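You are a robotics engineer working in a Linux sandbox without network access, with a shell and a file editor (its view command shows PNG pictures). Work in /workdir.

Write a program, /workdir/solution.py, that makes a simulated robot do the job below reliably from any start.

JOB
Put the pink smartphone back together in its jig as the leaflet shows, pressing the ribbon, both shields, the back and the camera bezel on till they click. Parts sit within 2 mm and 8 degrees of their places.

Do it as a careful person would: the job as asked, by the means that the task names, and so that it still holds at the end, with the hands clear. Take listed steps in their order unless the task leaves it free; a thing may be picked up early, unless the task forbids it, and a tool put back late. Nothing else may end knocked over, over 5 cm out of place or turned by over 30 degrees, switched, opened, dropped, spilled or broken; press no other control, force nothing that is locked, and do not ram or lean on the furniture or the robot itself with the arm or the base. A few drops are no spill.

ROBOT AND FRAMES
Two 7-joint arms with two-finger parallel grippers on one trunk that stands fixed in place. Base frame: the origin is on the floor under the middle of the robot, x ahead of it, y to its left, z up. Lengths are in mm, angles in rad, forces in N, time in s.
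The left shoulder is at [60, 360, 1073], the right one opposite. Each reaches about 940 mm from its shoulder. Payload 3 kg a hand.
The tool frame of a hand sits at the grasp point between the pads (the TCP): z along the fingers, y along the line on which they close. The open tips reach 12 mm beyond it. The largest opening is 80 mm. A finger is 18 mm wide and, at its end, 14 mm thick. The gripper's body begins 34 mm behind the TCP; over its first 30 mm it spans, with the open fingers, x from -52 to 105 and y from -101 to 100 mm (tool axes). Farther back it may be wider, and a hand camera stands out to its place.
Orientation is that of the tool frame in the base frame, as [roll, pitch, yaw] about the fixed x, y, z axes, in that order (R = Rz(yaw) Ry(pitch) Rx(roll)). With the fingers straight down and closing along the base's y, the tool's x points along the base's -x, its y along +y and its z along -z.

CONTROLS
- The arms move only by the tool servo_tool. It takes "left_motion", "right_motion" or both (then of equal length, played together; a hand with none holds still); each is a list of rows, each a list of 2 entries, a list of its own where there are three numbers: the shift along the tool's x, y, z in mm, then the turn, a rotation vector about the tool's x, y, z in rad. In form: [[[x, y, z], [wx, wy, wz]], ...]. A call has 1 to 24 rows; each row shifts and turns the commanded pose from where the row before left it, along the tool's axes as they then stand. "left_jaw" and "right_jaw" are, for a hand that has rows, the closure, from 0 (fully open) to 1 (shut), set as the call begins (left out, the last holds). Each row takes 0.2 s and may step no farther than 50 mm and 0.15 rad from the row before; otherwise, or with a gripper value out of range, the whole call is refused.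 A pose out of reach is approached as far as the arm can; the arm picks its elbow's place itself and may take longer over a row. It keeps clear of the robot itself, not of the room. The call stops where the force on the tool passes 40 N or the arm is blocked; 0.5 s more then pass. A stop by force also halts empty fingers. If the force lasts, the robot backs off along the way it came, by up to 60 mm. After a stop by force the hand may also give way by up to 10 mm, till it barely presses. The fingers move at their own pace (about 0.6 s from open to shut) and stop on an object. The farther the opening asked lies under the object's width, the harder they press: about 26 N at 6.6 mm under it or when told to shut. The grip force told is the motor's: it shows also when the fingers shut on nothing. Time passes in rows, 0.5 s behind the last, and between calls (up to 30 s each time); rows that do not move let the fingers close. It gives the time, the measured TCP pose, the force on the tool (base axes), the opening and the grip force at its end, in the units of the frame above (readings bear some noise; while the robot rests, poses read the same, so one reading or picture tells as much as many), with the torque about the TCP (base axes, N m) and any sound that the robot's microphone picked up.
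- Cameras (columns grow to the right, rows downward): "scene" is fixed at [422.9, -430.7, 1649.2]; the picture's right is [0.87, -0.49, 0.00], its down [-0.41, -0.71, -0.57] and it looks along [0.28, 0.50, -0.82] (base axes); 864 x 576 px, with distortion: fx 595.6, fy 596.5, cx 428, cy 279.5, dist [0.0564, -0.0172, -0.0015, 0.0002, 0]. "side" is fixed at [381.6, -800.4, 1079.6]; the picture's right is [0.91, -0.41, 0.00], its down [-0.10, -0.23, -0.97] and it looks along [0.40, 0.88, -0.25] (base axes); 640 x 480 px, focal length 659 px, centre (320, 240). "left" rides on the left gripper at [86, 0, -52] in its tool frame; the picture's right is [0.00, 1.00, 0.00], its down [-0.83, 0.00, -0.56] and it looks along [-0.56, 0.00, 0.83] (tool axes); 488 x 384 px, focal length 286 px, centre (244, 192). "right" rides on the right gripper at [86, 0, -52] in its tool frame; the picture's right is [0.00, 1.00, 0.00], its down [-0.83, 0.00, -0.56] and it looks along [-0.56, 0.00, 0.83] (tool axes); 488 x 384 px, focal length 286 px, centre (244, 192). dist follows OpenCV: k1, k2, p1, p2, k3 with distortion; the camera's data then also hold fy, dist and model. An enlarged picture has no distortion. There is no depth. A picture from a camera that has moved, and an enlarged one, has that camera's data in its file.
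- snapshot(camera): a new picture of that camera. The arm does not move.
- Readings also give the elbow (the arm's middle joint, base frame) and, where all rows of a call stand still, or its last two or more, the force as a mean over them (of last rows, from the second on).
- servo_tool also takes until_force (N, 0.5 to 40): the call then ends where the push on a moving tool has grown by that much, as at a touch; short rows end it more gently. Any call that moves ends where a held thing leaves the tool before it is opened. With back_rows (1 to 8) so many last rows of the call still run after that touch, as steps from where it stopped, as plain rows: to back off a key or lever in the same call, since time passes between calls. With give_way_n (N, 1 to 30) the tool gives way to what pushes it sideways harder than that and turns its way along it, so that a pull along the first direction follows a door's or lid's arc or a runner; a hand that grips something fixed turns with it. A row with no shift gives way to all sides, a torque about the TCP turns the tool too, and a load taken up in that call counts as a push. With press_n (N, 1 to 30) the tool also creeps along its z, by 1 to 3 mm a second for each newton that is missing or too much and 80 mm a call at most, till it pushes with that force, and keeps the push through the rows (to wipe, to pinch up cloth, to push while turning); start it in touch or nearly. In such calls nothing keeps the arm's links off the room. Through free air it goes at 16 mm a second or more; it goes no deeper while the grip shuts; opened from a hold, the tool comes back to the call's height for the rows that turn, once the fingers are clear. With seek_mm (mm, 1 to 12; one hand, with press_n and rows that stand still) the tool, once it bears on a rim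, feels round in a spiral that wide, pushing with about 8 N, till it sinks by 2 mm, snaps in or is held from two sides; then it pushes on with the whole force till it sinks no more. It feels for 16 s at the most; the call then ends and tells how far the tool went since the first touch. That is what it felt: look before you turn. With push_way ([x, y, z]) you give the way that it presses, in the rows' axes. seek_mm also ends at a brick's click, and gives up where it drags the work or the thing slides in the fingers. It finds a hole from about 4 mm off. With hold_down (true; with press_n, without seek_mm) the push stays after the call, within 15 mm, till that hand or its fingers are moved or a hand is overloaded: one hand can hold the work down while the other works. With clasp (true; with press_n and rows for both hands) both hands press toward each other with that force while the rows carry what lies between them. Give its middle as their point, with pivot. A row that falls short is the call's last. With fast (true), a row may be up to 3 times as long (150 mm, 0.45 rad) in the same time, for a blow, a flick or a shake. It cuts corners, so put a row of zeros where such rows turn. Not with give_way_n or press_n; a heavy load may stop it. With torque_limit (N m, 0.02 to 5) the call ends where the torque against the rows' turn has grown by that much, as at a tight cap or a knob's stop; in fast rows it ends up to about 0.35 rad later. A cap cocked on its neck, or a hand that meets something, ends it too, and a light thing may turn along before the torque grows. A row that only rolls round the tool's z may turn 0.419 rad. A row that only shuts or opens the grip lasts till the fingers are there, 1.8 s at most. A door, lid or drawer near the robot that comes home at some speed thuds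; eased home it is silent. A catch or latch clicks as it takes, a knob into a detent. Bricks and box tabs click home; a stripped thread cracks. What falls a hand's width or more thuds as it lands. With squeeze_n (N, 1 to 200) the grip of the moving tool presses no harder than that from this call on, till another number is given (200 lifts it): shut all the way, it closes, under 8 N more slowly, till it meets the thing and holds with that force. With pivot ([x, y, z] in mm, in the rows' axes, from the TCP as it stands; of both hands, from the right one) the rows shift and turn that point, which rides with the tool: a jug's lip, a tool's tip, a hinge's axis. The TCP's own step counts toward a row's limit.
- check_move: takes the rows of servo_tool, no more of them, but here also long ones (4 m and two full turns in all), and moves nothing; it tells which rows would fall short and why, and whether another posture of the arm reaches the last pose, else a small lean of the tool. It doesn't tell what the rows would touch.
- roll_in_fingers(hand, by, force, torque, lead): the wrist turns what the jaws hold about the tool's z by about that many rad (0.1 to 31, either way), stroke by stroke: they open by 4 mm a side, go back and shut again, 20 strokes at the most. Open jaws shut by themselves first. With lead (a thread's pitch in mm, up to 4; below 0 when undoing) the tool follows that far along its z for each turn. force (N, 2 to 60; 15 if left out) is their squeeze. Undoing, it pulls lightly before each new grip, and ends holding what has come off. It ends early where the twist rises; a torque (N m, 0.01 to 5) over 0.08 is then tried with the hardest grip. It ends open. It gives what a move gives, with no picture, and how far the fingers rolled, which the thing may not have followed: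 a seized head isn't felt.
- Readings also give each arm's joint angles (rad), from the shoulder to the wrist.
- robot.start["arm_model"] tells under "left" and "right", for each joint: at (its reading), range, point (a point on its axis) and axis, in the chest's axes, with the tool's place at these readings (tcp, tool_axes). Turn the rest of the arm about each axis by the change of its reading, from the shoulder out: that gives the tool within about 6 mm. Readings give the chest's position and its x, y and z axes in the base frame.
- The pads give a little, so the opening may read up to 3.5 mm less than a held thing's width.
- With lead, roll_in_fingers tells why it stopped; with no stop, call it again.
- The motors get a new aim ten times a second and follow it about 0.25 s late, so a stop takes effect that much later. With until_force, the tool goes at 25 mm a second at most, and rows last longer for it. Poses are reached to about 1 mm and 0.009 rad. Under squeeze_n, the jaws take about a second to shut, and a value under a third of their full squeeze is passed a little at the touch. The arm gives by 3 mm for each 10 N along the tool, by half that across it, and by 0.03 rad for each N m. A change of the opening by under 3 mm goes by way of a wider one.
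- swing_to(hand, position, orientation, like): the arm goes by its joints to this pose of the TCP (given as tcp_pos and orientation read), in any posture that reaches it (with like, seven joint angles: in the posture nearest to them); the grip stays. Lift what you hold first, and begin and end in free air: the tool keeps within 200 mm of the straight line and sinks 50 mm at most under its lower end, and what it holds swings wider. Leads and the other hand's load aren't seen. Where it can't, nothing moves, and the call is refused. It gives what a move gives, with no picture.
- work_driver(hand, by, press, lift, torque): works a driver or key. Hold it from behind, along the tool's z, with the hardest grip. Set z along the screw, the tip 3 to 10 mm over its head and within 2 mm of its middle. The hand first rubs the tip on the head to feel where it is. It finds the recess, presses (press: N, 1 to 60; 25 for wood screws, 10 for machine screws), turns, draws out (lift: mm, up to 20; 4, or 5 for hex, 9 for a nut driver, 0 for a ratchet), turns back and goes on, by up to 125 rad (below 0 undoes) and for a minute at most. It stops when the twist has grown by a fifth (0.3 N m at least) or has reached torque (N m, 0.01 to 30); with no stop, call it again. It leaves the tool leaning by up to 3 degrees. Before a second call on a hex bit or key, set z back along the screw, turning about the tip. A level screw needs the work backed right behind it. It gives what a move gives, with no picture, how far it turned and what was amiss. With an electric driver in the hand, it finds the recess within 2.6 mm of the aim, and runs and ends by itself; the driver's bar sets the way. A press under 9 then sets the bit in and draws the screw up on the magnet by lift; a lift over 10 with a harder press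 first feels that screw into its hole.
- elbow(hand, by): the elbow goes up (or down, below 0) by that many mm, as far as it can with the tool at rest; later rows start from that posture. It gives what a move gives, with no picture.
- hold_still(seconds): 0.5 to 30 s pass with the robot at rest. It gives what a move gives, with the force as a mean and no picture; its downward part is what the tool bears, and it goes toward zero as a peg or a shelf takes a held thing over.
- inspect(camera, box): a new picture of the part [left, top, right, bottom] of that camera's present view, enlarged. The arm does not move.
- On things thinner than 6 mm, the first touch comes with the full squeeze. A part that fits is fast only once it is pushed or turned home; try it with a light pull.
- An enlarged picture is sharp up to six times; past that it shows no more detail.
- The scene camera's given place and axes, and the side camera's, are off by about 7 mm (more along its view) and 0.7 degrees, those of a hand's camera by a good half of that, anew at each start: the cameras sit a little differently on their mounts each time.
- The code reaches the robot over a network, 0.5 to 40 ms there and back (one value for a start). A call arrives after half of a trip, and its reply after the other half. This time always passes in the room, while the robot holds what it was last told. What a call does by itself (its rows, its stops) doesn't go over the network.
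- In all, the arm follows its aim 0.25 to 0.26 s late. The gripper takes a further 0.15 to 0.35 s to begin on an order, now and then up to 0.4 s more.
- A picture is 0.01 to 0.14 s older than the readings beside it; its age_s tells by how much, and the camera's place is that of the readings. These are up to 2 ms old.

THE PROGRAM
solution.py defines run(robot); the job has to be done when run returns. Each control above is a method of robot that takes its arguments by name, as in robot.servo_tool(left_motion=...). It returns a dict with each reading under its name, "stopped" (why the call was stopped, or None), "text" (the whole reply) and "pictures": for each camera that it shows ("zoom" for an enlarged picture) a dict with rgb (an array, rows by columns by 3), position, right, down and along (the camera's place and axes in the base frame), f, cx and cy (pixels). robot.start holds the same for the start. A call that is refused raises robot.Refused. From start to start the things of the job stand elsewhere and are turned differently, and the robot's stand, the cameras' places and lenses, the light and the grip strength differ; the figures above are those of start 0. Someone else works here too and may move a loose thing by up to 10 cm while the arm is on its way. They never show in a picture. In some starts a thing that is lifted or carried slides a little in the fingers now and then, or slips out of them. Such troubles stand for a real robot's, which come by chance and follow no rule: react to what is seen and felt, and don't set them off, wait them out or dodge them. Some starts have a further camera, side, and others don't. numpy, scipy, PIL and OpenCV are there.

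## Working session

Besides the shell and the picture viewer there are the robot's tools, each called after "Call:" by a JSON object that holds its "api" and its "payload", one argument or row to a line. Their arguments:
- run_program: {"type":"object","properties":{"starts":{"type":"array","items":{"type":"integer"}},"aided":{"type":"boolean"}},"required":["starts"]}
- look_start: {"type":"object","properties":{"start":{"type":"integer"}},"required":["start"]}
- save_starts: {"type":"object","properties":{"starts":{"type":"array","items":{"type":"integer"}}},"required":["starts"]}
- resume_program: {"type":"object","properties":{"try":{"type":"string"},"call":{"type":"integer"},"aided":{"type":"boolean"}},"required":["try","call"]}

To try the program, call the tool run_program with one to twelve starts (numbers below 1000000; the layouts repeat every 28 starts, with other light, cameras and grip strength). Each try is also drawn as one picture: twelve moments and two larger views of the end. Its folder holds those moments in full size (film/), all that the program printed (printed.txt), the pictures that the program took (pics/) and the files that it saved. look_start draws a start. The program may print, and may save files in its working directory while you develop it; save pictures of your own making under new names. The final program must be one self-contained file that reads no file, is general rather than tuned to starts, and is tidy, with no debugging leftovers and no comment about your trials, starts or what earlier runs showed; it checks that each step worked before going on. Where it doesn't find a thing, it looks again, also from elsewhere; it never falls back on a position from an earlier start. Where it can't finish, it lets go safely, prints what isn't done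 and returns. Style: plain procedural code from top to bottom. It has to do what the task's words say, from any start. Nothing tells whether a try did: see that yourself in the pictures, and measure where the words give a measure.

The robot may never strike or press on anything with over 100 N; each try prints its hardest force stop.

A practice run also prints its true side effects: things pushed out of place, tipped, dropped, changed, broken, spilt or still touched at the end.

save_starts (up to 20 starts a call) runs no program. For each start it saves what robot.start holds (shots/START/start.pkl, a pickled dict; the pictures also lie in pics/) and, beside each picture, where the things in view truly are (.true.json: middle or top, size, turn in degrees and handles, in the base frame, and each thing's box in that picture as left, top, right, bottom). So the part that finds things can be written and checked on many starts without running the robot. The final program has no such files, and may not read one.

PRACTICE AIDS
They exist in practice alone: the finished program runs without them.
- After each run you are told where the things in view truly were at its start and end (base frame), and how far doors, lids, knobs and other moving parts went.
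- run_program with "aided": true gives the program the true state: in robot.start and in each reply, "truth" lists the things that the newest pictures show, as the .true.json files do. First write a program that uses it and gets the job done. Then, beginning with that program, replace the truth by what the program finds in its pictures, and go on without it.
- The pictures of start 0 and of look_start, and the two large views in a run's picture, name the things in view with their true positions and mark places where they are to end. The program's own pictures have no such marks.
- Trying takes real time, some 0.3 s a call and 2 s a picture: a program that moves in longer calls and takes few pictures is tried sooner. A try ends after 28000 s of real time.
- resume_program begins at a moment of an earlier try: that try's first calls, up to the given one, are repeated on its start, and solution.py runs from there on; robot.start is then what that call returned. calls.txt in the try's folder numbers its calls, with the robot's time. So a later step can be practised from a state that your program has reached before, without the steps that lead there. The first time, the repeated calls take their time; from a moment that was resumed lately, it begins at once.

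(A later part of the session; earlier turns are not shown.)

```bash
cd /workdir && cat f/2move.py
```

```text
# The hand camera's frame in the tool frame, as built.
MOUNT = np.array([[0, -.8271, -.562, 86.3], [1, 0, 0, 0], [0, -.562, .8271, -51.9], [0, 0, 0, 1]])
STILL = [[0, 0, 0], [0, 0, 0]]
SIDE = {'left': 1, 'right': -1}

# How far a fit may go from its guess: mm along x, y, z and rad about them.
LYING = (5, 5, .08, .001, .001, .2)
LOOSE = (5, 5, 3, .2, .2, .2)
STEADY = (.3, .3, .08, .001, .001, .003)

now = {}  # what is known of the robot and the job; run() fills it


# ---------------------------------------------------------------- frames
def frame(shift=(0, 0, 0), turn=(0, 0, 0)):
    T = np.eye(4)
    T[:3, :3], T[:3, 3] = Rotation.from_rotvec(turn).as_matrix(), shift
    return T


def level(x, y, z, yaw=0.0):
    return frame((x, y, z), (0, 0, yaw))


def apart(A, B):
    """Shift and rotation vector that lead from frame A to frame B, in A's axes."""
    D = inv(A) @ B
    return np.r_[D[:3, 3], Rotation.from_matrix(D[:3, :3]).as_rotvec()]


def carry(T, points):
    return np.asarray(points, float) @ T[:3, :3].T + T[:3, 3]


def yaw_of(T):
    return np.arctan2(T[1, 0], T[0, 0])


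def raised(T, height):
    return frame((0, 0, height)) @ T


def leaning(lean):
    """Tool frame with the fingers down, leaning along +x, and the camera on that side."""
    return frame(turn=(0, -lean, 0)) @ np.diag([1., -1, -1, 1])


def fingertips(lean):
    """The tool frame when the fingers' lowest edge is at the origin."""
    return leaning(lean) @ frame((9, 0, -12))


# ---------------------------------------------------------------- moving
def tool(hand):
    T, reading = np.eye(4), now['reading']
    T[:3, :3] = Rotation.from_euler('xyz', reading[hand + '_orientation']).as_matrix()
    T[:3, 3] = reading[hand + '_tcp_pos']
    return T


def rows_between(A, B, step, turn=.12):
    d = apart(A, B)
    count = max(1, int(np.ceil(max(norm(d[:3]) / step, norm(d[3:]) / turn))))
    return [[Rotation.from_rotvec(-d[3:] * i / count).apply(d[:3] / count).tolist(), (d[3:] / count).tolist()]
            for i in range(count)]


def note(reply):
    """Keep a reply's readings, and count the catches that it heard take (a snap) and give (a pop)."""
    now['reading'] = reply
    for sound in ('snap', 'pop'):
        now[sound + 's'] += str(reply.get('heard')).count(sound)
    return reply['stopped']


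def play(robot, hand, rows, opening=None, **options):
    """Play the rows. Gives the reason if they were stopped."""
    if opening is not None:
        options[hand + '_jaw'] = float(np.clip(1 - opening / 80, 0, 1))
    for i in range(0, len(rows), 24):
        stopped = note(robot.servo_tool(**{hand + '_motion': rows[i:i + 24]}, **options))
        if stopped:
            return stopped


def move(robot, hand, *poses, step=35, **options):
    rows, at = [], tool(hand)
    for pose in poses:
        rows, at = rows + rows_between(at, pose, step), pose
    return play(robot, hand, rows + [STILL], **options)


def lift(robot, hand, height=25, **options):
    return move(robot, hand, raised(tool(hand), height), step=6, **options)


def overhead(T):
    """The tool frame, raised if need be to where the fingers clear all that is on the table."""
    return raised(T, max(0, TABLE + DECK + 33 - T[2, 3]))


def travel(robot, hand, pose, **options):
    """Go to the pose over the top of things. Gives the reason if the hand didn't get there."""
    for attempt in range(2):
        unwind(robot, hand, anyway=attempt > 0)
        stopped = move(robot, hand, overhead(tool(hand)), overhead(pose), pose, **options)
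        if stopped or max(abs(apart(tool(hand), pose)) / (8, 8, 8, .1, .1, .1)) < 1:
            return stopped
    return 'out of reach'


def reachable(robot, hand, *poses):
    unwind(robot, hand)
    rows = [rows_between(A, B, 1e4, 10)[0] for A, B in zip((tool(hand), *poses), poses)]
    return 'every row is in reach' in robot.check_move(**{hand + '_motion': rows})['text']


def settle(robot, hand, goal, held, reach, within):
    """Bring the frame held, fixed in the hand, to the goal, so that points out to reach (x, y) are within so many mm."""
    for attempt in range(25):
        e = apart(tool(hand) @ held, goal)
        miss = max(abs(e[:2]) + abs(e[5]) * np.array(reach[::-1]))
        if miss < within + .008 * attempt and abs(e[2]) < .6 and max(abs(e[3:])) < .012:
            return None
        e[:3] *= np.where(abs(e[:3]) > 1.2, .9, .6)
        e[3:] *= abs(e[3:]) > .0052
        pose = tool(hand) @ held @ frame(e[:3], e[3:]) @ inv(held)
        # The joints stick on small steps; a hop frees them.
        hop = [raised(pose, 1.5)] if attempt % 2 and within < .5 else []
        stopped = move(robot, hand, *hop, pose, step=2)
        if stopped:
            return stopped


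def downward(hand):
    return (-tool(hand)[2, :3]).tolist()


def park(robot, hand):
    """Put the hand high at its own side, wrist turned so that its camera is on the far side."""
    pose = level(480, 340 * SIDE[hand], 1000) @ leaning(.3)
    if tool(hand)[2, 3] < 880:
        move(robot, hand, overhead(tool(hand)), level(*tool(hand)[:2, 3] - (40, 0), 900) @ leaning(.3))
    note(robot.swing_to(hand=hand, position=pose[:3, 3].tolist(), like=[0, -.3, 0, 2.6, 0, .5, -3.14],
                        orientation=Rotation.from_matrix(pose[:3, :3]).as_euler('xyz').tolist()))


def unwind(robot, hand, anyway=False):
    """Return to the usual posture if the wrist has turned over or wound itself up."""
    angles = now['reading'][hand + '_joint angles']
    if anyway or abs(angles[4]) > 2.5 or angles[6] > 1.5:
        park(robot, hand)
```

```bash
cd /workdir && cat f/3see.py
```

```text
# ---------------------------------------------------------------- pictures
def look_from(robot, hand, point, yaw, lean, distance, ahead=0.0, **options):
    """Put the hand where its camera has the point ahead rad from its axis, away from the fingers."""
    eye = level(0, 0, 0, yaw) @ leaning(lean) @ now['camera'][hand]
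    eye[:3, 3] = np.asarray(point) - distance * eye[:3, :3] @ (0, -np.sin(ahead), np.cos(ahead))
    travel(robot, hand, eye @ inv(now['camera'][hand]), **options)


def look_close(robot, hand, point, lean, size, opening):
    """Look at a thing of this size. Near the shoulder the tool leans less, lest the wrist turn over."""
    most = min(lean, max(.2, (np.hypot(point[0] - 60, point[1] - 360 * SIDE[hand]) - 320) / 1000))
    look_from(robot, hand, point, 0, most, 125 + .6 * size, min(lean - most, .25), opening=opening)


def shoot(robot, hand, point, span):
    """A view: an enlarged picture of the hand's camera, about span mm high round the point."""
    d = carry(inv(tool(hand) @ now['camera'][hand]), point)
    half = np.clip(143 * span / d[2], 32, 192) * np.array([488 / 384, 1])
    middle = np.clip([244, 192] + 286 * d[:2] / d[2], half, [488, 384] - half)
    box = [int(round(v)) for v in (*(middle - half), *(middle + half))]
    picture = robot.inspect(camera=hand, box=box)['pictures']['zoom']
    # The camera's given place is a second reading of the hand. Average the two, less their steady
    # difference, of which one part is fixed in the room and one lies along the camera's view.
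    axes = Rotation.from_matrix(np.array([picture[k] for k in ('right', 'down', 'along')]).T)
    pose, second = tool(hand), frame(picture['position'], axes.as_rotvec()) @ inv(MOUNT)
    gap = np.r_[second[:3, 3] - pose[:3, 3], Rotation.from_matrix(second[:3, :3] @ pose[:3, :3].T).as_rotvec()]
    now['gaps'][hand].append(np.c_[np.eye(6), np.r_[picture['along'], 0, 0, 0], gap])
    terms, gaps = np.hsplit(np.vstack(now['gaps'][hand][-30:]), [7])
    d = (gaps - terms @ np.linalg.lstsq(terms, gaps, rcond=None)[0])[-6:, 0] / 2
    pose[:3, :3], pose[:3, 3] = Rotation.from_rotvec(d[3:]).as_matrix() @ pose[:3, :3], pose[:3, 3] + d[:3]
    pad = now['reading'][hand + '_grip_width'] / 2 - .6
    fingers = [(pose @ frame(turn=(0, 0, side)), low, high) for side in (0, np.pi) for low, high in
               (((-9.6, pad, -9), (9.6, pad + 16, 12.3)), ((-13, pad, -60), (13, pad + 26, -8)))]
    return {'image': cv2.GaussianBlur(picture['rgb'].astype('f4'), (0, 0), .9), 'tool': pose, 'screens': fingers,
            'eye': pose @ now['camera'][hand], 'f': picture['f'], 'c': np.array([picture['cx'], picture['cy']]) - .5}


def project(view, points):
    d = (points - view['eye'][:3, 3]) @ view['eye'][:3, :3]
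    return view['c'] + view['f'] * d[..., :2] / np.maximum(d[..., 2:], 1)


def on_plane(view, pixels, z):
    pixels = np.asarray(pixels, float)
    rays = np.concatenate([(pixels - view['c']) / view['f'], np.ones_like(pixels[..., :1])], -1) @ view['eye'][:3, :3].T
    return view['eye'][:3, 3] + rays * (z - view['eye'][2, 3]) / np.minimum(rays[..., 2:], -.3)


def behind(view, boxes):
    """The view with more screens: boxes (frame, low corner, high corner) that hide what is behind them."""
    return dict(view, screens=view['screens'] + list(boxes))


def screened(view, points):
    hidden = np.zeros(len(points), bool)
    for T, low, high in view['screens']:
        eye = carry(inv(T), view['eye'][:3, 3])
        a, b = ((np.array(corner) - eye) / (carry(inv(T), points) - eye + 1e-9) for corner in (low, high))
        enter, leave = np.minimum(a, b).max(1), np.maximum(a, b).min(1)
        hidden |= (enter < leave) & (enter < 1) & (leave > 0)
    return hidden


# ---------------------------------------------------------------- finding things by their colours
def tones(image):
    r, g, b = np.log(image + 30).transpose(2, 0, 1)
    return np.dstack([(r + g + b) / 3, 1.5 * (r - g), (r + g) / 2 - b]).astype('f4')


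def painted(outlines, scale, ground):
    """The thing as seen from above, at scale pixels a mm, on the ground's colour."""
    length, width = outlines[0][2:4]
    counts = [round((side + 6) * scale) for side in (length, width or length)]
    x, y = np.meshgrid(*[(np.arange(4 * n) - 2 * n + .5) / 4 / scale for n in counts])
    image = np.full((*x.shape, 3), ground, 'f4')
    for u, v, length, width, _, _, _, corner, colour in outlines:
        corner = min(corner / 2, length / 4, width / 4) if width else length / 2
        dx, dy = abs(x - u) - length / 2 + corner, abs(y - v) - (width or length) / 2 + corner
        image[np.hypot(np.maximum(dx, 0), np.maximum(dy, 0)) <= corner + 1e-6] = colour
    return cv2.GaussianBlur(tones(cv2.resize(image, counts, interpolation=cv2.INTER_AREA)), (0, 0), .7)


def likeness(image, pattern):
    """The pattern's correlation with the image at each offset; faint likenesses count for less."""
    pattern = pattern - pattern.mean((0, 1))
    power, (rows, columns) = (pattern ** 2).sum(), pattern.shape[:2]
    product = sum(cv2.matchTemplate(a, b, cv2.TM_CCORR) for a, b in zip(cv2.split(image), cv2.split(pattern)))
    mean, square = (cv2.blur(a, (columns, rows), anchor=(0, 0))[:len(product), :product.shape[1]] for a in (image, image ** 2))
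    spread = np.maximum((square - mean ** 2) @ np.ones(3, 'f4'), 1e-4) * rows * columns
    return product / np.sqrt(spread * power) * np.clip(product / power / .4, 0, 1)


def spot(view, outlines, z, turns, fine=1.0, mat=None):
    """The best few (score, level pose) for a thing with its origin at height z, best first."""
    size, top = max(outlines[0][2:4]), outlines[0][5]
    scale = fine * 4.5 / size ** .45
    rows, columns = view['image'].shape[:2]
    ground = np.median(view['image'][::4, ::4], (0, 1))
    glinting = [(*outline[:-1], WHITE if outline[-1] == GLASS else outline[-1]) for outline in outlines]
    patterns = [painted(looks, scale, mat or ground) for looks in [outlines] + [glinting] * (glinting != outlines)]
    image = cv2.GaussianBlur(view['image'], (0, 0), .5 * view['f'] / (view['eye'][2, 3] - z) / scale)
    grid = np.dstack(np.meshgrid(np.arange(2, columns, 4), np.arange(2, rows, 4)))
    hidden = screened(view, on_plane(view, grid, z + top).reshape(-1, 3)).reshape(grid.shape[:2])
    image[cv2.resize(hidden.astype('u1'), (columns, rows), interpolation=cv2.INTER_NEAREST) > 0] = ground
    image, plain = tones(image), tones(ground[None, None])[0, 0].tolist()
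    corners = on_plane(view, [(0, 0), (columns, 0), (0, rows), (columns, rows)], z + top)
    found, count, sides = [], int(np.ceil(np.pi * size * scale / 2 / turns)), np.array(patterns[0].shape[1::-1])
    for yaw in np.arange(count) * 2 * np.pi / turns / count:
        T = level(0, 0, z + top, yaw)
        reach = carry(inv(T), corners)[:, :2]
        T = T @ frame((*reach.min(0), 0))
        square = np.array([(0, 0), (1, 0), (0, 1), (1, 1)]) * np.maximum((np.ptp(reach, axis=0) * scale).astype(int), sides)
        pixels = project(view, carry(T, np.c_[square / scale, np.zeros(4)]))
        warp = cv2.getPerspectiveTransform(pixels.astype('f4'), square.astype('f4'))
        upright = cv2.warpPerspective(image, warp, square[3].tolist(), borderValue=plain)
        scores = np.max([likeness(upright, pattern) for pattern in patterns], 0)
        for _ in range(3):
            _, score, _, where = cv2.minMaxLoc(scores)
            found.append((score, T @ frame((*(where + (sides - 1) / 2) / scale, -top))))
            cv2.circle(scores, where, int(size * scale / 2) + 2, 0, -1)
    return distinct(found, size / 2)


def distinct(found, distance):
    kept = []
    for score, T in sorted(found, key=lambda pair: -pair[0]):
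        if score > .3 and all(norm(T[:2, 3] - other[:2, 3]) > distance for _, other in kept):
            kept.append((score, T))
    return kept[:5]


# ---------------------------------------------------------------- measuring things by their edges
def contour(view, outlines, T):
    """Points along the outlines as the view sees them: own coordinates, pixels, normals, contrast."""
    found = []
    for x, y, length, width, foot, top, contrast, corner, _ in outlines:
        if contrast is None:
            continue
        if width == 0:
            for a in np.arange(36) * np.pi / 18:
                found.append((x + length / 2 * np.cos(a), y + length / 2 * np.sin(a), foot, top, np.cos(a), np.sin(a), contrast))
            continue
        for nx, ny, side in ((1, 0, width), (-1, 0, width), (0, 1, length), (0, -1, length)):
            run = side - 2 * corner
            for t in np.linspace(-run / 2, run / 2, int(2.5 * np.sqrt(run)) + 1) if run > 0 else ():
                found.append((x + nx * length / 2 + t * ny, y + ny * width / 2 + t * nx, foot, top, nx, ny, contrast))
    found = np.array(found)
    facing = ((carry(inv(T), view['eye'][:3, 3])[:2] - found[:, :2]) * found[:, 4:6]).sum(1) > 0
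    points = np.c_[found[:, :2], np.where(facing, found[:, 2], found[:, 3])]
    pixels = project(view, carry(T, points))
    along = project(view, carry(T, points + .1 * np.c_[-found[:, 5], found[:, 4], 0 * facing])) - pixels
    normals = along[:, ::-1] * [-1, 1] / (norm(along, axis=1, keepdims=True) + 1e-9)
    seen = ((pixels > 6) & (pixels < np.array(view['image'].shape[1::-1]) - 7)).all(1) & ~screened(view, carry(T, points))
    return points[seen], pixels[seen], normals[seen], found[seen, 6]


def steps(change, contrast):
    """How much a change of colour, from inside to outside, is of the kind that the contrast names."""
    lighter, greener = change.sum(-1) / np.sqrt(3), (change[..., 1] - change[..., 0]) / np.sqrt(2)
    return np.where(contrast == 0, norm(change, axis=-1), np.sign(contrast) * np.where(abs(contrast) == 1, lighter, greener))


def edges(view, pixels, normals, contrast, reach):
    """The strongest edge across each contour point: its offset in pixels and its strength."""
    s = np.arange(-reach - 1.5, reach + 1.6, .5)
    line, across = pixels[:, None] + s[:, None] * normals[:, None], (normals[:, ::-1] * [1, -1])[:, None]
    profile = sum(cv2.remap(view['image'], (line + k * across).astype('f4'), None, cv2.INTER_LINEAR,
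                            borderMode=cv2.BORDER_REPLICATE) for k in range(-2, 3)) / 5
    g = steps(profile[:, 4:] - profile[:, :-4], contrast[:, None]) / 2
    a, b, c = g[:, :-2], g[:, 1:-1], g[:, 2:]
    peaks = np.where((b >= a) & (b >= c), b, 0)
    i, k = np.arange(len(g)), np.argmax(peaks * (1 - .5 * (s[3:-3] / reach) ** 2), 1)
    fine = .25 * (a - c)[i, k] / np.minimum((a - 2 * b + c)[i, k], -1e-6)
    return s[3:-3][k] + np.clip(fine, -.5, .5), peaks[i, k]


def search(view, outlines, T, shift, turn):
    """The pose within shift mm and turn rad of T, at its height, at which the outlines best lie on edges."""
    scale = view['f'] / norm(view['eye'][:3, 3] - T[:3, 3])
    gy, gx = np.gradient(cv2.GaussianBlur(view['image'], (0, 0), 1.3)[::2, ::2], axis=(0, 1))
    reach, maps = int(shift * scale / 2) + 1, {}
    for k in range(16):
        c, s = np.cos(k * np.pi / 8), np.sin(k * np.pi / 8)
        sideways = norm(gy * c - gx * s, axis=2)
        for contrast in {abs(outline[6] or 0) for outline in outlines}:
            strength = np.maximum(steps(gx * c + gy * s, np.array(contrast)) - sideways, 0)
            maps[contrast, k] = np.pad(strength / (strength + 12), reach + 1).astype('f4')
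    count = int(np.ceil(turn * min(np.hypot(*outlines[0][2:4]) / 2 * scale, 250) / 3))
    best = (0, T)
    for angle in np.linspace(-turn, turn, 2 * count + 1):
        turned = T @ level(0, 0, 0, angle)
        _, pixels, normals, contrast = contour(view, outlines, turned)
        normals = normals * np.where(contrast < 0, -1, 1)[:, None]
        ways = np.round(np.arctan2(normals[:, 1], normals[:, 0]) * 8 / np.pi).astype(int) % 16
        total = np.zeros((2 * reach + 1, 2 * reach + 1), 'f4')
        for (u, v), k, c in zip(np.round(pixels / 2).astype(int) + 1, ways, contrast):
            total += maps[abs(c), k][v:v + 2 * reach + 1, u:u + 2 * reach + 1]
        _, score, _, where = cv2.minMaxLoc(total / max(len(pixels), 12))
        if score > best[0]:
            ends = on_plane(view, [pixels.mean(0), pixels.mean(0) + 2 * (np.array(where) - reach)], T[2, 3])
            best = (score, frame(ends[1] - ends[0]) @ turned)
    return best[1]


def refine(views, outlines, T, spread, reaches=(6, 4, 2.5, 2)):
    """Fit the pose to the edges in the views, kept near T by spread. Also gives the share of edges that fit."""
    spread, d, share = np.array(spread, float), np.zeros(6), 0.0
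    for reach in reaches:
        found = []
        for view in views:
            points, pixels, normals, contrast = contour(view, outlines, T @ frame(d[:3], d[3:]))
            if len(points) >= 12:
                slopes = [((project(view, carry(T @ frame(e[:3], e[3:]), points)) - pixels) * normals).sum(1) * 1e4
                          for e in d + np.eye(6) / 1e4]
                found.append(np.array([*edges(view, pixels, normals, contrast, reach), *slopes]))
        if not found:
            return T, 0.0
        found = np.hstack(found)
        offset, strength, J, change = found[0], found[1], found[2:].T, np.zeros(6)
        for _ in range(6):
            w = np.clip((strength - 1.5) / 6, 0, 1) / (1 + ((offset - J @ change) / (reach / 4)) ** 2) / 1.5 ** 2
            change = np.linalg.solve(J.T @ (J * w[:, None]) + np.diag(spread ** -2), J.T @ (w * offset) - d / spread ** 2)
        d, share = d + change, np.mean((abs(offset - J @ change) < 1.2) & (strength > 3))
    return T @ frame(d[:3], d[3:]), share


def crossing(views, poses):
    """The first pose, moved to where the views' lines of sight to their poses meet."""
    rays = [T[:3, 3] - view['eye'][:3, 3] for view, T in zip(views, poses)]
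    across = [np.eye(3) - np.outer(ray, ray) / (ray @ ray) for ray in rays]
    shift = np.linalg.solve(sum(across) + 1e-3 * np.eye(3), sum(A @ (T - poses[0])[:3, 3] for A, T in zip(across, poses)))
    return frame(shift) @ poses[0]


def measure(views, outlines, guess, shift, turn):
    """A thing's whole pose from two views, and the share of its edges that fit."""
    poses = [search(view, outlines, guess, shift, turn) for view in views]
    fits = [refine(views, outlines, T, LOOSE, (8, 6, 4, 2.5, 2)) for T in (guess, poses[0], crossing(views, poses))]
    return max(fits, key=lambda fit: fit[1])
```

```bash
cd /workdir && cat f/4job.py
```

```text
# ---------------------------------------------------------------- the phone and its jig
def place(name):
    return now['phone'] @ frame(PARTS[name][3])


def body(name, T):
    length, width, height = PARTS[name][:3]
    return T, (-length / 2 - .1, -width / 2 - .1, 0), (length / 2 + .1, width / 2 + .1, height - .3)


def bodies(*but):
    return [body(name, place(name)) for name in now['fitted'] if name not in but]


def phone_outlines(names):
    """The outlines of the chassis with these parts in it."""
    return OUTLINES['chassis'] * ('back' not in names) + [
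        (x + PARTS[name][3][0], y + PARTS[name][3][1], length, width, foot + PARTS[name][3][2], top + PARTS[name][3][2], *rest)
        for name in names if name in ('back', 'bezel') or 'back' not in names
        for x, y, length, width, foot, top, *rest in OUTLINES[name]]


def sight_phone(view, hand, shift=0, boxes=()):
    """Measure the phone anew, within shift mm of where it was. Tells whether the view shows it there."""
    outlines = phone_outlines([name for name in now['fitted'] if name in CLICKING])
    view = behind(view, [*boxes, *bodies('back')])
    last = level(*now['phone'][:2, 3], now['deck'][hand], yaw_of(now['phone']))
    T, share = refine([view], outlines, last, STEADY, (4, 3, 2, 2))
    if shift:
        moved = refine([view], outlines, search(view, outlines, last, shift, shift / 100), LYING)
        if moved[1] > share + (.1 if norm(moved[0][:2, 3] - T[:2, 3]) > 1 else -.03):
            T, share = moved
    if share > .55:
        now['phone'] = T
    return share > .55


def spot_phone(robot, hand):
    """Find the phone roughly, from high up."""
    x, y = now['phone'][:2, 3]
    for dx, dy, lean in ((-40, 0, .6), (0, 130, .4), (0, -130, .4), (-120, 0, .6)):
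        point = (x + dx, y + dy, TABLE + DECK)
        look_from(robot, hand, point, 0, lean, 360, opening=80)
        found = spot(shoot(robot, hand, point, 500), phone_outlines(now['fitted']), TABLE + DECK, 1)
        if found and found[0][0] > .42:
            now['phone'] = found[0][1]
            return
    raise RuntimeError('the phone is not to be seen')


def find_phone(robot, hand):
    """Measure the phone from close by, where it was or wherever it now is."""
    for lean in (.4, .4, .2):
        look_from(robot, hand, now['phone'][:3, 3], 0, lean, 200, opening=80)
        if sight_phone(shoot(robot, hand, now['phone'][:3, 3], 170), hand, 12):
            return
        spot_phone(robot, hand)
    raise RuntimeError('the phone cannot be measured')


def calibrate(robot, hand):
    """Find how the hand's camera really sits, and the chassis, from several views of the empty chassis."""
    outlines, free = OUTLINES['chassis'], (20, 20, 20, .03, .03, .1)
    for attempt in range(3):
        tools, seen = [], []
        for yaw, lean in ((0, .75), (.7, .2), (0, .1), (-.7, .3), (-1.3, .2), (-.4, .55)):
            look_from(robot, hand, now['phone'][:3, 3], yaw * SIDE[hand], lean, 160, opening=80)
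            view = shoot(robot, hand, now['phone'][:3, 3], 135)
            T, _ = refine([view], outlines, search(view, outlines, now['phone'], 22, .08), free, (12, 10, 8, 6))
            T, share = refine([view], outlines, T, free, (4, 3, 2, 2))
            if share > .6:
                tools.append(view['tool'])
                seen.append(inv(view['eye']) @ T)

        def misfit(x):
            camera, chassis = MOUNT @ frame(x[:3], x[3:6]), level(*x[6:])
            return np.concatenate([apart(chassis, A @ camera @ B) / [.13, .13, .1, .0012, .0012, .0008]
                                   for A, B in zip(tools, seen)] + [x[:6] / [5, 5, 5, .008, .008, .008]])

        if len(seen) >= 5:
            best = least_squares(misfit, np.r_[np.zeros(6), now['phone'][:3, 3], yaw_of(now['phone'])],
                                 x_scale='jac', loss='soft_l1', f_scale=2)
            if np.sqrt(np.mean(best.fun ** 2)) < 2.5:
                now['camera'][hand] = MOUNT @ frame(best.x[:3], best.x[3:6])
                now['phone'], now['deck'][hand] = level(*best.x[6:]), best.x[8]
                return
        spot_phone(robot, hand)
    raise RuntimeError(f'the {hand} camera cannot be calibrated')


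def pull_jig(robot, hand):
    """Draw the jig, by the chassis in it, to where both hands can work on all of it."""
    hold = level(-15, 0, 9) @ leaning(.35)
    for attempt in range(4):
        distance = min(130 - now['pulled'], now['phone'][0, 3] - 635)
        if distance < 20:
            return
        travel(robot, hand, raised(now['phone'] @ hold, 25), opening=80)
        if sight_phone(shoot(robot, hand, now['phone'][:3, 3], 110), hand, 6):
            before = now['phone'][0, 3]
            if not move(robot, hand, now['phone'] @ hold, step=5, until_force=5):
                play(robot, hand, [STILL] * 7, opening=0, squeeze_n=16)
                if holds(hand, 66):
                    # Bearing down keeps the chassis from riding up over the jig's stops.
                    play(robot, hand, [STILL] * 4, press_n=6, push_way=downward(hand))
                    move(robot, hand, frame((-distance, 0, 0)) @ tool(hand), step=7, press_n=6, push_way=downward(hand))
                    now['phone'] = level(*(tool(hand) @ inv(hold))[:3, 3], yaw_of(now['phone']))
                    now['pulled'] += before - now['phone'][0, 3]
            let_go(robot, hand, 80)
        find_phone(robot, hand)
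    raise RuntimeError('the jig cannot be drawn within reach')


def push_jig_back(robot):
    """Push the jig by its near end, with the back of a finger, as far as it was drawn."""
    if now['pulled'] < 15:
        return
    hand, gap = use(robot, nearer()), 6
    find_phone(robot, hand)
    for attempt in range(5):
        before = now['phone'][0, 3]
        start = now['phone'] @ level(-88 - 14 - gap, 0, -2, SIDE[hand] * np.pi / 2) @ leaning(0)
        travel(robot, hand, raised(start, 40), opening=0)
        if not move(robot, hand, start, step=5, until_force=4):
            move(robot, hand, frame((now['pulled'] + gap, 0, 0)) @ start, step=4, until_force=25)
            now['phone'] = frame((max(0, tool(hand)[0, 3] - start[0, 3] - gap), 0, 0)) @ now['phone']
            move(robot, hand, frame((-8, 0, 0)) @ tool(hand), step=4)
        lift(robot, hand, 45)
        find_phone(robot, hand)
        now['pulled'] -= now['phone'][0, 3] - before
        if now['pulled'] < 15:
            return
    raise RuntimeError('the jig is not back in its place')


# ---------------------------------------------------------------- finding and taking a part
def posts(hand):
    return now['deck'][hand] - DECK + POSTS


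def survey(robot, hand, x, y, tiled):
    """Views from high over the point: one wide, or four closer ones for small parts."""
    look_from(robot, hand, (x - 45, y, posts(hand)), 0, .6, 370, opening=0)
    tiles = [(x + dx, y + dy, posts(hand)) for dx in (-72, 72) for dy in (-92, 92)]
    return [shoot(robot, hand, tile, 195) for tile in tiles] if tiled else [shoot(robot, hand, (x, y, posts(hand)), 550)]


def sightings(views, hand, name, mat=None):
    """Where the part may be in these views, likeliest first; never where another part has been fitted."""
    found = [pair for view in views for pair in spot(view, OUTLINES[name], posts(hand), PARTS[name][5], mat=mat)]
    return [T for _, T in distinct([(score, T) for score, T in found if not is_fitted(T, name)], max(PARTS[name][:2]) / 2)]


def is_fitted(T, name):
    """Whether what was taken for this part, at T, is another part of its layer that is already in the phone."""
    return any(norm(T[:2, 3] - place(other)[:2, 3]) < 5 and PARTS[other][3][2] == PARTS[name][3][2] for other in now['fitted'])


def find(robot, hand, name, guesses, yaw, misses):
    """Look for the part: where it is expected, then round there, then over the hand's side of the table."""
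    small, side = hand == 'left', SIDE[hand]
    x, y = guesses[0][:2, 3] if guesses else (750, 200 * side)
    for station in ((x, y), (790, 350 * side), (700, 230 * side), (x + 40, y - 80 * side), (670, 100 * side), None):
        for guess in guesses:
            found = examine(robot, hand, name, guess, yaw, misses)
            if found:
                return found
        if station:
            views = survey(robot, hand, *station, small)
            guesses = sightings(views, hand, name) if small else sightings(views, hand, name, TEAL)[:2] + sightings(views, hand, name)[:2]
    raise RuntimeError(f'the {name} is not to be found')


def examine(robot, hand, name, guess, yaw, misses):
    """Look closely at what may be the part, then from over the grip. Gives (pose, grip, width gripped) or None."""
    outlines, size, turns = OUTLINES[name], max(PARTS[name][:2]), PARTS[name][5]
    point = (*guess[:2, 3], posts(hand))
    look_close(robot, hand, point, .45, size, min(80, PARTS[name][1] + 14))
    above = shoot(robot, hand, point, 1.2 * size + 45)
    T, share = recognise(above, hand, name)
    if share < .6:
        return None
    # Of the turns in which the part looks the same, take the one nearest to the expected yaw.
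    T = T @ level(0, 0, 0, round((yaw - yaw_of(T)) * turns / 2 / np.pi) * 2 * np.pi / turns)
    for look in range(2):
        guess, grip, across = choose_grip(robot, hand, name, T, misses)
        opening = min(80, across + (14 if abs(guess[2, 3] - posts(hand)) < 2 else 8))
        if travel(robot, hand, raised(guess @ grip, max(22, posts(hand) + 22 - guess[2, 3])), opening=opening):
            return None
        close = shoot(robot, hand, guess[:3, 3], size + 22)
        T, share = measure_aslant([close, above], name, guess)
        if share < .55 or max(abs(apart(guess, T)) / (4, 4, 4, .2, .2, 9)) < 1:
            break
    if np.arccos(min(1, T[2, 2])) * size < 1.5:
        z = posts(hand) if abs(T[2, 3] - posts(hand)) < 1.2 else T[2, 3]
        T, share = refine([close], outlines, level(*T[:2, 3], z, yaw_of(T)), LYING)
    # An empty pocket can pass for a dark part, but for one that lies inside the chassis.
    x, y, z = carry(inv(now['phone']), T[:3, 3])
    return (T, grip, across) if share > .55 and not (abs(x) < 69 and abs(y) < 33 and z < -3) else None


def measure_aslant(views, name, guess):
    """Measure a part that may have come down aslant on something."""
    T, share = measure(views, OUTLINES[name], guess, 4, .03)
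    most = np.minimum(.35, 8 / np.array(PARTS[name][1::-1]))
    for a in np.arange(8 if share < .7 else 0) * np.pi / 4:
        fit = measure(views, OUTLINES[name], guess @ frame(turn=(*most * (np.cos(a), np.sin(a)), 0)), 12, .03)
        if fit[1] > max(.65, share + .05):
            T, share = fit
    return T, share


def recognise(view, hand, name):
    """The part's pose in a close view from above, at whatever height it lies, and the share of its edges that fit."""
    outlines, size, eye = OUTLINES[name], max(PARTS[name][:2]), view['eye'][:3, 3]
    turn, best = .8 if PARTS[name][5] == 4 else .15, (None, 0)
    for score, T in spot(view, outlines, posts(hand), PARTS[name][5], fine=1.5)[:2]:
        if is_fitted(T, name):
            continue
        for z in posts(hand) + np.array([0, -6, 6, -12]):
            guess = frame((T[:3, 3] - eye) * (z - T[2, 3]) / (T[2, 3] - eye[2])) @ T
            fit = refine([view], outlines, search(view, outlines, guess, 2 + size / 30, turn), (5, 5, 1.5, .02, .02, .2))
            if fit[1] > best[1] + .05:
                best = fit
            if best[1] > .8:
                return best
    return best


def headroom(pose, across, margin, boxes):
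    """How far the tool must rise from the pose for its fingers, opened margin mm a side, to clear the boxes."""
    tips = carry(pose, [(x, side * (across / 2 + y), 12) for x in range(-9, 10) for y in range(15 + margin) for side in (1, -1)])
    need = -np.inf
    for T, low, high in boxes:
        own = carry(inv(T), tips)
        over = ((own[:, :2] > np.array(low[:2]) - 1) & (own[:, :2] < np.array(high[:2]) + 1)).all(1)
        need = np.max(high[2] + .3 - own[over, 2], initial=need)
    return need


def phone_boxes():
    return [(now['phone'], (-69, -33, -9), (69, 33, .5)), *bodies()]


def choose_grip(robot, hand, name, T, misses):
    """The part's pose, a tool frame in it that has room and reach, and the width gripped. Each miss skips a choice."""
    length, width, _, _, depth, turns = PARTS[name]
    # Where the other parts stand or stood there are posts, and so there are where this one has fallen off its own.
    stands = [body(other, seen[0]) for other, seen in now['seen'].items()
              if seen and (norm(seen[0][:2, 3] - T[:2, 3]) > 12 or abs(T[2, 3] - posts(hand)) > 2)]
    choices = []
    for turn in np.array([0, .5, -.5, 1]) * np.pi * SIDE[hand]:
        same = round(turn * turns / 2 / np.pi) * 2 * np.pi / turns
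        pose, askew = T @ level(0, 0, 0, same), turn - same
        along, across = (width, length) if abs(askew) > 1 else (length, width)
        if across > 70 or abs(askew) > 2 or abs(yaw_of(pose)) > 2.8 or abs(yaw_of(pose) + askew) > 2.3:
            continue
        for shift in (0, -15, 15) if along > 42 else (0,):
            # A round part touches the pads on a line, which must be well clear of their edge.
            edge = shift - (3.5 if turns == 360 else 2.5)
            grips = [level(0, 0, 0, askew) @ frame((edge, 0, depth)) @ fingertips(lean) for lean in (.25, .45)]
            need = headroom(pose @ grips[0], across, 5, stands + phone_boxes())
            roll = abs((pose @ grips[0])[2, 1])
            cost = max(0, need) // 1.5 + clearance(name, inv(grips[0]), across) // 5 + roll // .15 + abs(shift) / 30
            choices.append((cost, pose, grips, across))
    choices.sort(key=lambda choice: choice[0])
    for k in range(len(choices)):
        _, pose, grips, across = choices[(k + misses) % len(choices)]
        for grip in grips:
            if reachable(robot, hand, raised(pose @ grip, 25), pose @ grip, raised(place(name) @ grip, 25), place(name) @ grip):
                return pose, grip, across
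    raise RuntimeError(f'the {name} lies out of reach')


def holds(hand, across):
    reading = now['reading']
    return reading[hand + '_grasp_force'] > 2.5 and -2.3 < reading[hand + '_grip_width'] - across < 1.5


def let_go(robot, hand, opening):
    play(robot, hand, [STILL] * 4, opening=opening)
    lift(robot, hand)


def in_jaws(held, spread):
    """A spread given along and across the jaws, in the held part's own axes."""
    return np.array(spread)[[1, 0, 2, 4, 3, 5]] if abs(held[1, 0]) > .7 else spread


def sight_gripped(view, name, held):
    """The pose of a part just gripped, and the share of its edges that fit. It may have tipped about the jaws' line."""
    outlines, T = OUTLINES[name], view['tool'] @ held
    fits = [refine([view], outlines, search(view, outlines, T, 1.5, 0), in_jaws(held, (1, .15, .08, .002, .01, .002)))]
    if fits[0][1] < .55:
        fits += [refine([view], outlines, search(view, outlines, T @ frame(turn=tip * held[1, :3]), 4, 0),
                        in_jaws(held, (1, .5, 1, .005, .1, .003)), (10, 6, 4, 2.5, 2)) for tip in (0, -.2, .2)]
    return max(fits, key=lambda fit: fit[1])


def grasp(robot, hand, name, T, grip, across):
    """Take the part up. Gives its frame in the tool frame, or None."""
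    pose = T @ grip
    if not move(robot, hand, raised(pose, 2), step=5, until_force=3):
        if abs(T[2, 3] - posts(hand)) < .5:
            settle(robot, hand, pose, np.eye(4), (0, 0), .6)
        else:
            move(robot, hand, raised(pose, -.6), step=1, until_force=2)
    if tool(hand)[2, 3] - pose[2, 3] > OUTLINES[name][0][5] - PARTS[name][4] + .5:
        lift(robot, hand)
        return None
    for _ in range(2):
        if not holds(hand, across):
            play(robot, hand, [STILL] * 9, opening=across - 3.5, squeeze_n=10 if across > 15 else 6)
    if holds(hand, across):
        # The jaws have squared the part and drawn it to their middle.
        view = shoot(robot, hand, T[:3, 3], max(PARTS[name][:2]) + 12)
        held = inv(grip)
        held[[0, 2], 3] = (inv(view['tool']) @ T)[[0, 2], 3]
        T, share = sight_gripped(view, name, held)
        if share > .5:
            lift(robot, hand, 22)
            return inv(view['tool']) @ T
    let_go(robot, hand, min(80, across + 10))
    return None


# ---------------------------------------------------------------- putting a part in
def clearance(name, held, across):
    """How far over its place to let the part go, so that neither it nor the opening fingers touch the phone."""
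    return max(headroom(place(name) @ inv(held), across, 3, phone_boxes()), 1.5 if name in CLICKING else 2) + .85


def sight_held(view, name, held):
    """The part's frame in the tool frame, in case it has slid in the fingers."""
    outlines, T = OUTLINES[name], view['tool'] @ held
    firm, share = refine([view], outlines, T, in_jaws(held, (.3, .15, .05, .002, .01, .002)))
    moved = norm(firm[:3, 3] - T[:3, 3]) > .3
    if moved or share < .7:
        fits = [refine([view], outlines, guess, in_jaws(held, (.7, .15, 1.5, .005, .1, .003)), (10, 6, 4, 2.5, 2))
                for guess in (T, raised(T, -1.5), search(view, outlines, T, 5, 0))]
        slid, slid_share = max(fits, key=lambda fit: fit[1])
        if slid_share > max(.55, share + (-.02 if moved else .15)):
            return inv(view['tool']) @ slid
    return held


def deliver(robot, hand, name, held, across):
    """Carry the part over its place, line it up and let it go. Tells whether it got there."""
    length, width = PARTS[name][:2]
    origin, other = tool(hand), 'right' if hand == 'left' else 'left'
    for attempt in range(3):
        beside = raised(place(name) @ inv(held), 24) @ frame((0, -SIDE[hand] * (across / 2 + 25), 0))
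        if not holds(hand, across) or travel(robot, hand, beside) or not holds(hand, across):
            return False
        view = shoot(robot, hand, carry(now['phone'], (.6 * PARTS[name][3][0], 0, 0)), 60 + length / 2 + width / 2)
        if sight_phone(view, hand, 6, [body(name, view['tool'] @ held)]):
            break
        travel(robot, hand, overhead(origin))
        find_phone(robot, other)
        park(robot, other)
    else:
        return False
    within = .25 if length < 42 else .3
    high = raised(place(name) @ inv(held), clearance(name, held, across) + 4)
    if move(robot, hand, raised(high, 12), high, step=10):
        return False
    for attempt in range(6):
        if not holds(hand, across):
            return False
        view = shoot(robot, hand, (tool(hand) @ held)[:3, 3], max(25, length, .8 * width) + 30)
        held = sight_held(view, name, held)
        sight_phone(view, hand, 0, [body(name, view['tool'] @ held)])
        goal = raised(place(name), clearance(name, held, across))
        e = apart(goal, view['tool'] @ held)
        if attempt and max(abs(e[:2])) < within + .04 * attempt and abs(e[2]) < 1 or attempt == 5:
            break
        if settle(robot, hand, goal, held, (length / 2, width / 2), within):
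            return False
    let_go(robot, hand, min(80, across + 4))
    return True


def put_down(robot, hand, pose, across):
    """Set what the hand holds down gently where the hand took it from."""
    travel(robot, hand, raised(pose, 22))
    move(robot, hand, raised(pose, -3), step=2, until_force=2.5)
    let_go(robot, hand, min(80, across + 8))


def bring(robot, hand, name, T, held, across):
    """Deliver the part taken from T, or else put it back. Gives the pose near which it now lies."""
    delivered = False
    try:
        delivered = deliver(robot, hand, name, held, across)
    finally:
        if not delivered and holds(hand, across):
            put_down(robot, hand, T @ inv(held), across)
        elif not delivered:
            T = tool(hand) @ held
            lift(robot, hand, opening=min(80, across + 4))
    return place(name) if delivered else T


def inspect_place(robot, hand, name):
    """How the part lies, as shift and turn from its place, by two views; None if it isn't there."""
    length, width, _, (_, _, depth) = PARTS[name][:4]
    size, views = max(length, width), []
    for lean in (.1, .6):
        look_close(robot, hand, place(name)[:3, 3], lean, size, 60)
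        view = shoot(robot, hand, place(name)[:3, 3], max(length, .8 * width) + 35)
        mask = [body(name, place(name))]
        if not (name == 'back' or sight_phone(view, hand, 0, mask) or sight_phone(view, hand, 4, mask)):
            find_phone(robot, hand)
            return None
        views.append((view, now['phone']))
    # Tie both views to the phone, and leave out what the pocket's rim hides.
    x, y = length / 2 + .3, width / 2 + .3
    rim = [(place(name) @ frame(turn=(0, 0, k * np.pi / 2)), ((x, y)[k % 2], -99, -1), (99, 99, 1.9))
           for k in range(4) if depth < 0]
    views = [dict(view, eye=now['phone'] @ inv(phone) @ view['eye'], screens=view['screens'] + rim + bodies(name, 'back'))
             for view, phone in views]
    # A dark part's own edge doesn't show against its dark pocket.
    outlines = OUTLINES[name][1:] if OUTLINES[name][0][-1] == DARK else OUTLINES[name]
    T, share = measure(views[::-1], outlines, place(name), min(3 + size / 6, 12), .2)
    e = apart(place(name), T)
    e[5] *= any(outline[3] for outline in outlines)  # circles show no turn
    return e if share > .53 and e[2] > -.6 else None


def nudge(robot, hand, name, e):
    """Slide a part that lies a little off its place there, under the edge of the shut fingers; over a pocket, stir it."""
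    T = place(name) @ frame(e[:3], e[3:])
    pose = level(*carry(T, (0, 0, PARTS[name][2])), yaw_of(T)) @ fingertips(.25)
    travel(robot, hand, raised(pose, 15), opening=0)
    if not move(robot, hand, raised(pose, 4), step=3, until_force=3):
        settle(robot, hand, raised(pose, 4), np.eye(4), (0, 0), .6)
        if move(robot, hand, raised(pose, -3), step=1, until_force=2):
            way = place(name)[:2, 3] - T[:2, 3]
            end = level(*(T[:2, 3] + way * (1 + .4 / max(norm(way), .5))), 0, -e[5]) @ level(*-T[:2, 3], 0) @ tool(hand)
            ring = [frame((1.2 * np.cos(a), 1.2 * np.sin(a), 0)) @ end for a in np.arange(9) * np.pi / 4]
            stir = [row for A, B in zip([end, *ring], [*ring, end]) for row in rows_between(A, B, 1.3)]
            rows = rows_between(tool(hand), end, .5, .02) + stir * (name not in CLICKING)
            play(robot, hand, rows + [STILL], press_n=2, push_way=downward(hand))
    lift(robot, hand)


def press(robot, hand, name):
    """Press on the part's middle with the shut fingers, no harder than it takes to click."""
    pose, snaps = place(name) @ frame((0, 0, PARTS[name][2] + 12)) @ leaning(0), now['snaps']
    travel(robot, hand, raised(pose, 15), opening=0)
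    move(robot, hand, raised(pose, 3.5), step=3)
    move(robot, hand, raised(pose, -1), step=.4, until_force=2.5)
    # A hard push on the bezel, which is far from the middle, would lever the back off.
    for force in (3, 4.5, 6) if name == 'bezel' else (4, 7, 10):
        if now['snaps'] == snaps:
            play(robot, hand, [STILL] * 10, press_n=force)
    lift(robot, hand)


def secure(robot, hand):
    """If a part has popped off again, press those that lie open till it is back on."""
    laid = [name for name in CLICKING if name in now['fitted']]
    for name in 2 * (laid[laid.index('back'):] if 'back' in laid else laid[::-1]):
        if now['snaps'] - now['pops'] < len(laid):
            press(robot, hand, name)


def seat(robot, hand, name):
    """See that the part sits in its place, and click it home if it is to click. Tells whether it does."""
    length, width = PARTS[name][:2]
    pressed, doubted, snaps = False, False, now['snaps']
    for attempt in range(5):
        e = inspect_place(robot, hand, name)
        if e is None and not doubted:
            # A part that has caught on its pocket's rim can be hard to make out.
            doubted = True
            if name not in CLICKING:
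                nudge(robot, hand, name, np.zeros(6))
            continue
        if e is None or norm(e[:2]) > 4.5 or abs(e[5]) * max(length, width) > 5:
            return False
        proud = e[2] + abs(e[3]) * width / 2 + abs(e[4]) * length / 2
        off = norm(e[:2]) + abs(e[5]) * max(length, width) / 4
        if name not in CLICKING and e[2] < .65 and proud < 1.7 and off < 1.5 and norm(e[3:5]) < .2:
            return True
        pressed = name in CLICKING and off < 1.3 and not pressed
        if pressed:
            press(robot, hand, name)
        elif attempt < 4:
            nudge(robot, hand, name, e)
        if name in CLICKING and now['snaps'] > snaps:
            return True
    return False


def fit(robot, hand, name, guesses):
    """Fetch the part and put it in, again from wherever it ends up if that fails. Tells whether it went in at once."""
    yaw, misses = now['yaw'][hand], 0
    for attempt in range(9):
        T, grip, across = find(robot, hand, name, guesses, yaw, misses)
        if attempt == 0 and abs(T[2, 3] - posts(hand)) < .5:
            now['seen'] = {other: [S for S in seen if norm(S[:2, 3] - T[:2, 3]) > 12] for other, seen in now['seen'].items()}
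            now['seen'][name] = [T]
            if PARTS[name][5] == 1:
                now['yaw'][hand] = yaw_of(T)
        held = grasp(robot, hand, name, T, grip, across)
        misses = misses + (attempt > 0) if held is None else 0
        if held is not None:
            T = bring(robot, hand, name, T, held, across)
        if norm(T[:2, 3] - place(name)[:2, 3]) < 5 and seat(robot, hand, name):
            now['fitted'].append(name)
            return attempt == 0
        guesses, yaw = [T], yaw_of(T)
    raise RuntimeError(f'the {name} will not go into its place')


# ---------------------------------------------------------------- the job
def use(robot, hand):
    """Work with this hand from now on, with the other out of its way."""
    if now['hand'] not in (hand, None):
        park(robot, now['hand'])
    now['hand'] = hand
    return hand


def nearer():
    return 'left' if now['phone'][1, 3] > 0 else 'right'


def stand_clear(robot):
    """Park both hands, first the one that was at work."""
    for hand in ('left', 'right') if now['hand'] == 'left' else ('right', 'left'):
        park(robot, hand)


def hand_for(name):
    """The small parts lie on the left, the large ones on the right."""
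    return 'left' if max(PARTS[name][:2]) < 42 else 'right'


def lies_open(name):
    """Whether this is a part for a pocket, with neither a shield nor the back over it."""
    lids = [PARTS[lid] for lid in CLICKING[1:] if lid in now['fitted']]
    return name not in CLICKING and all(max(abs(np.subtract(PARTS[name][3], lid[3])[:2]) / lid[:2]) > .5 for lid in lids)


def review(robot):
    """After a mishap, see that the parts in the open pockets have stayed there, and refit any that hasn't."""
    for attempt in range(4):
        loose = next((name for name in now['fitted'][:-1] if lies_open(name) and not seat(robot, now['hand'], name)), None)
        if loose is None:
            return
        now['fitted'].remove(loose)
        fit(robot, use(robot, hand_for(loose)), loose, [place(loose)])
    raise RuntimeError('the parts do not stay in their pockets')


def assemble(robot):
    stand_clear(robot)
    spot_phone(robot, use(robot, 'left'))
    first = use(robot, nearer())
    calibrate(robot, first)
    pull_jig(robot, first)
    calibrate(robot, use(robot, 'right' if first == 'left' else 'left'))
    for name in PARTS:
        hand = use(robot, hand_for(name))
        if name not in now['seen']:
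            small = hand == 'left'
            views = survey(robot, hand, 750, 290 if small else -230, small)
            now['seen'].update({other: sightings(views, hand, other, None if small else TEAL)
                                for other in PARTS if hand_for(other) == hand})
        if not fit(robot, hand, name, now['seen'][name]):
            review(robot)
        secure(robot, now['hand'])
    if now['snaps'] - now['pops'] < len(CLICKING):
        raise RuntimeError('a part has popped off and will not click home')


def run(robot):
    now.update(reading=robot.start, snaps=0, pops=0, hand=None, phone=level(780, 30, TABLE + DECK), pulled=0.0,
               camera=dict.fromkeys(SIDE, MOUNT), deck=dict.fromkeys(SIDE, TABLE + DECK),
               gaps={hand: [] for hand in SIDE}, yaw=dict.fromkeys(SIDE, 0), seen={}, fitted=[])
    troubles = []
    for step in (assemble, push_jig_back, stand_clear):
        try:
            step(robot)
        except (RuntimeError, robot.Refused) as trouble:
            troubles.append(str(trouble))
    troubles += [f'the {name} is not fitted' for name in PARTS if name not in now['fitted']]
    print('Not done: ' + '; '.join(troubles) if troubles else 'The phone is together.')
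```

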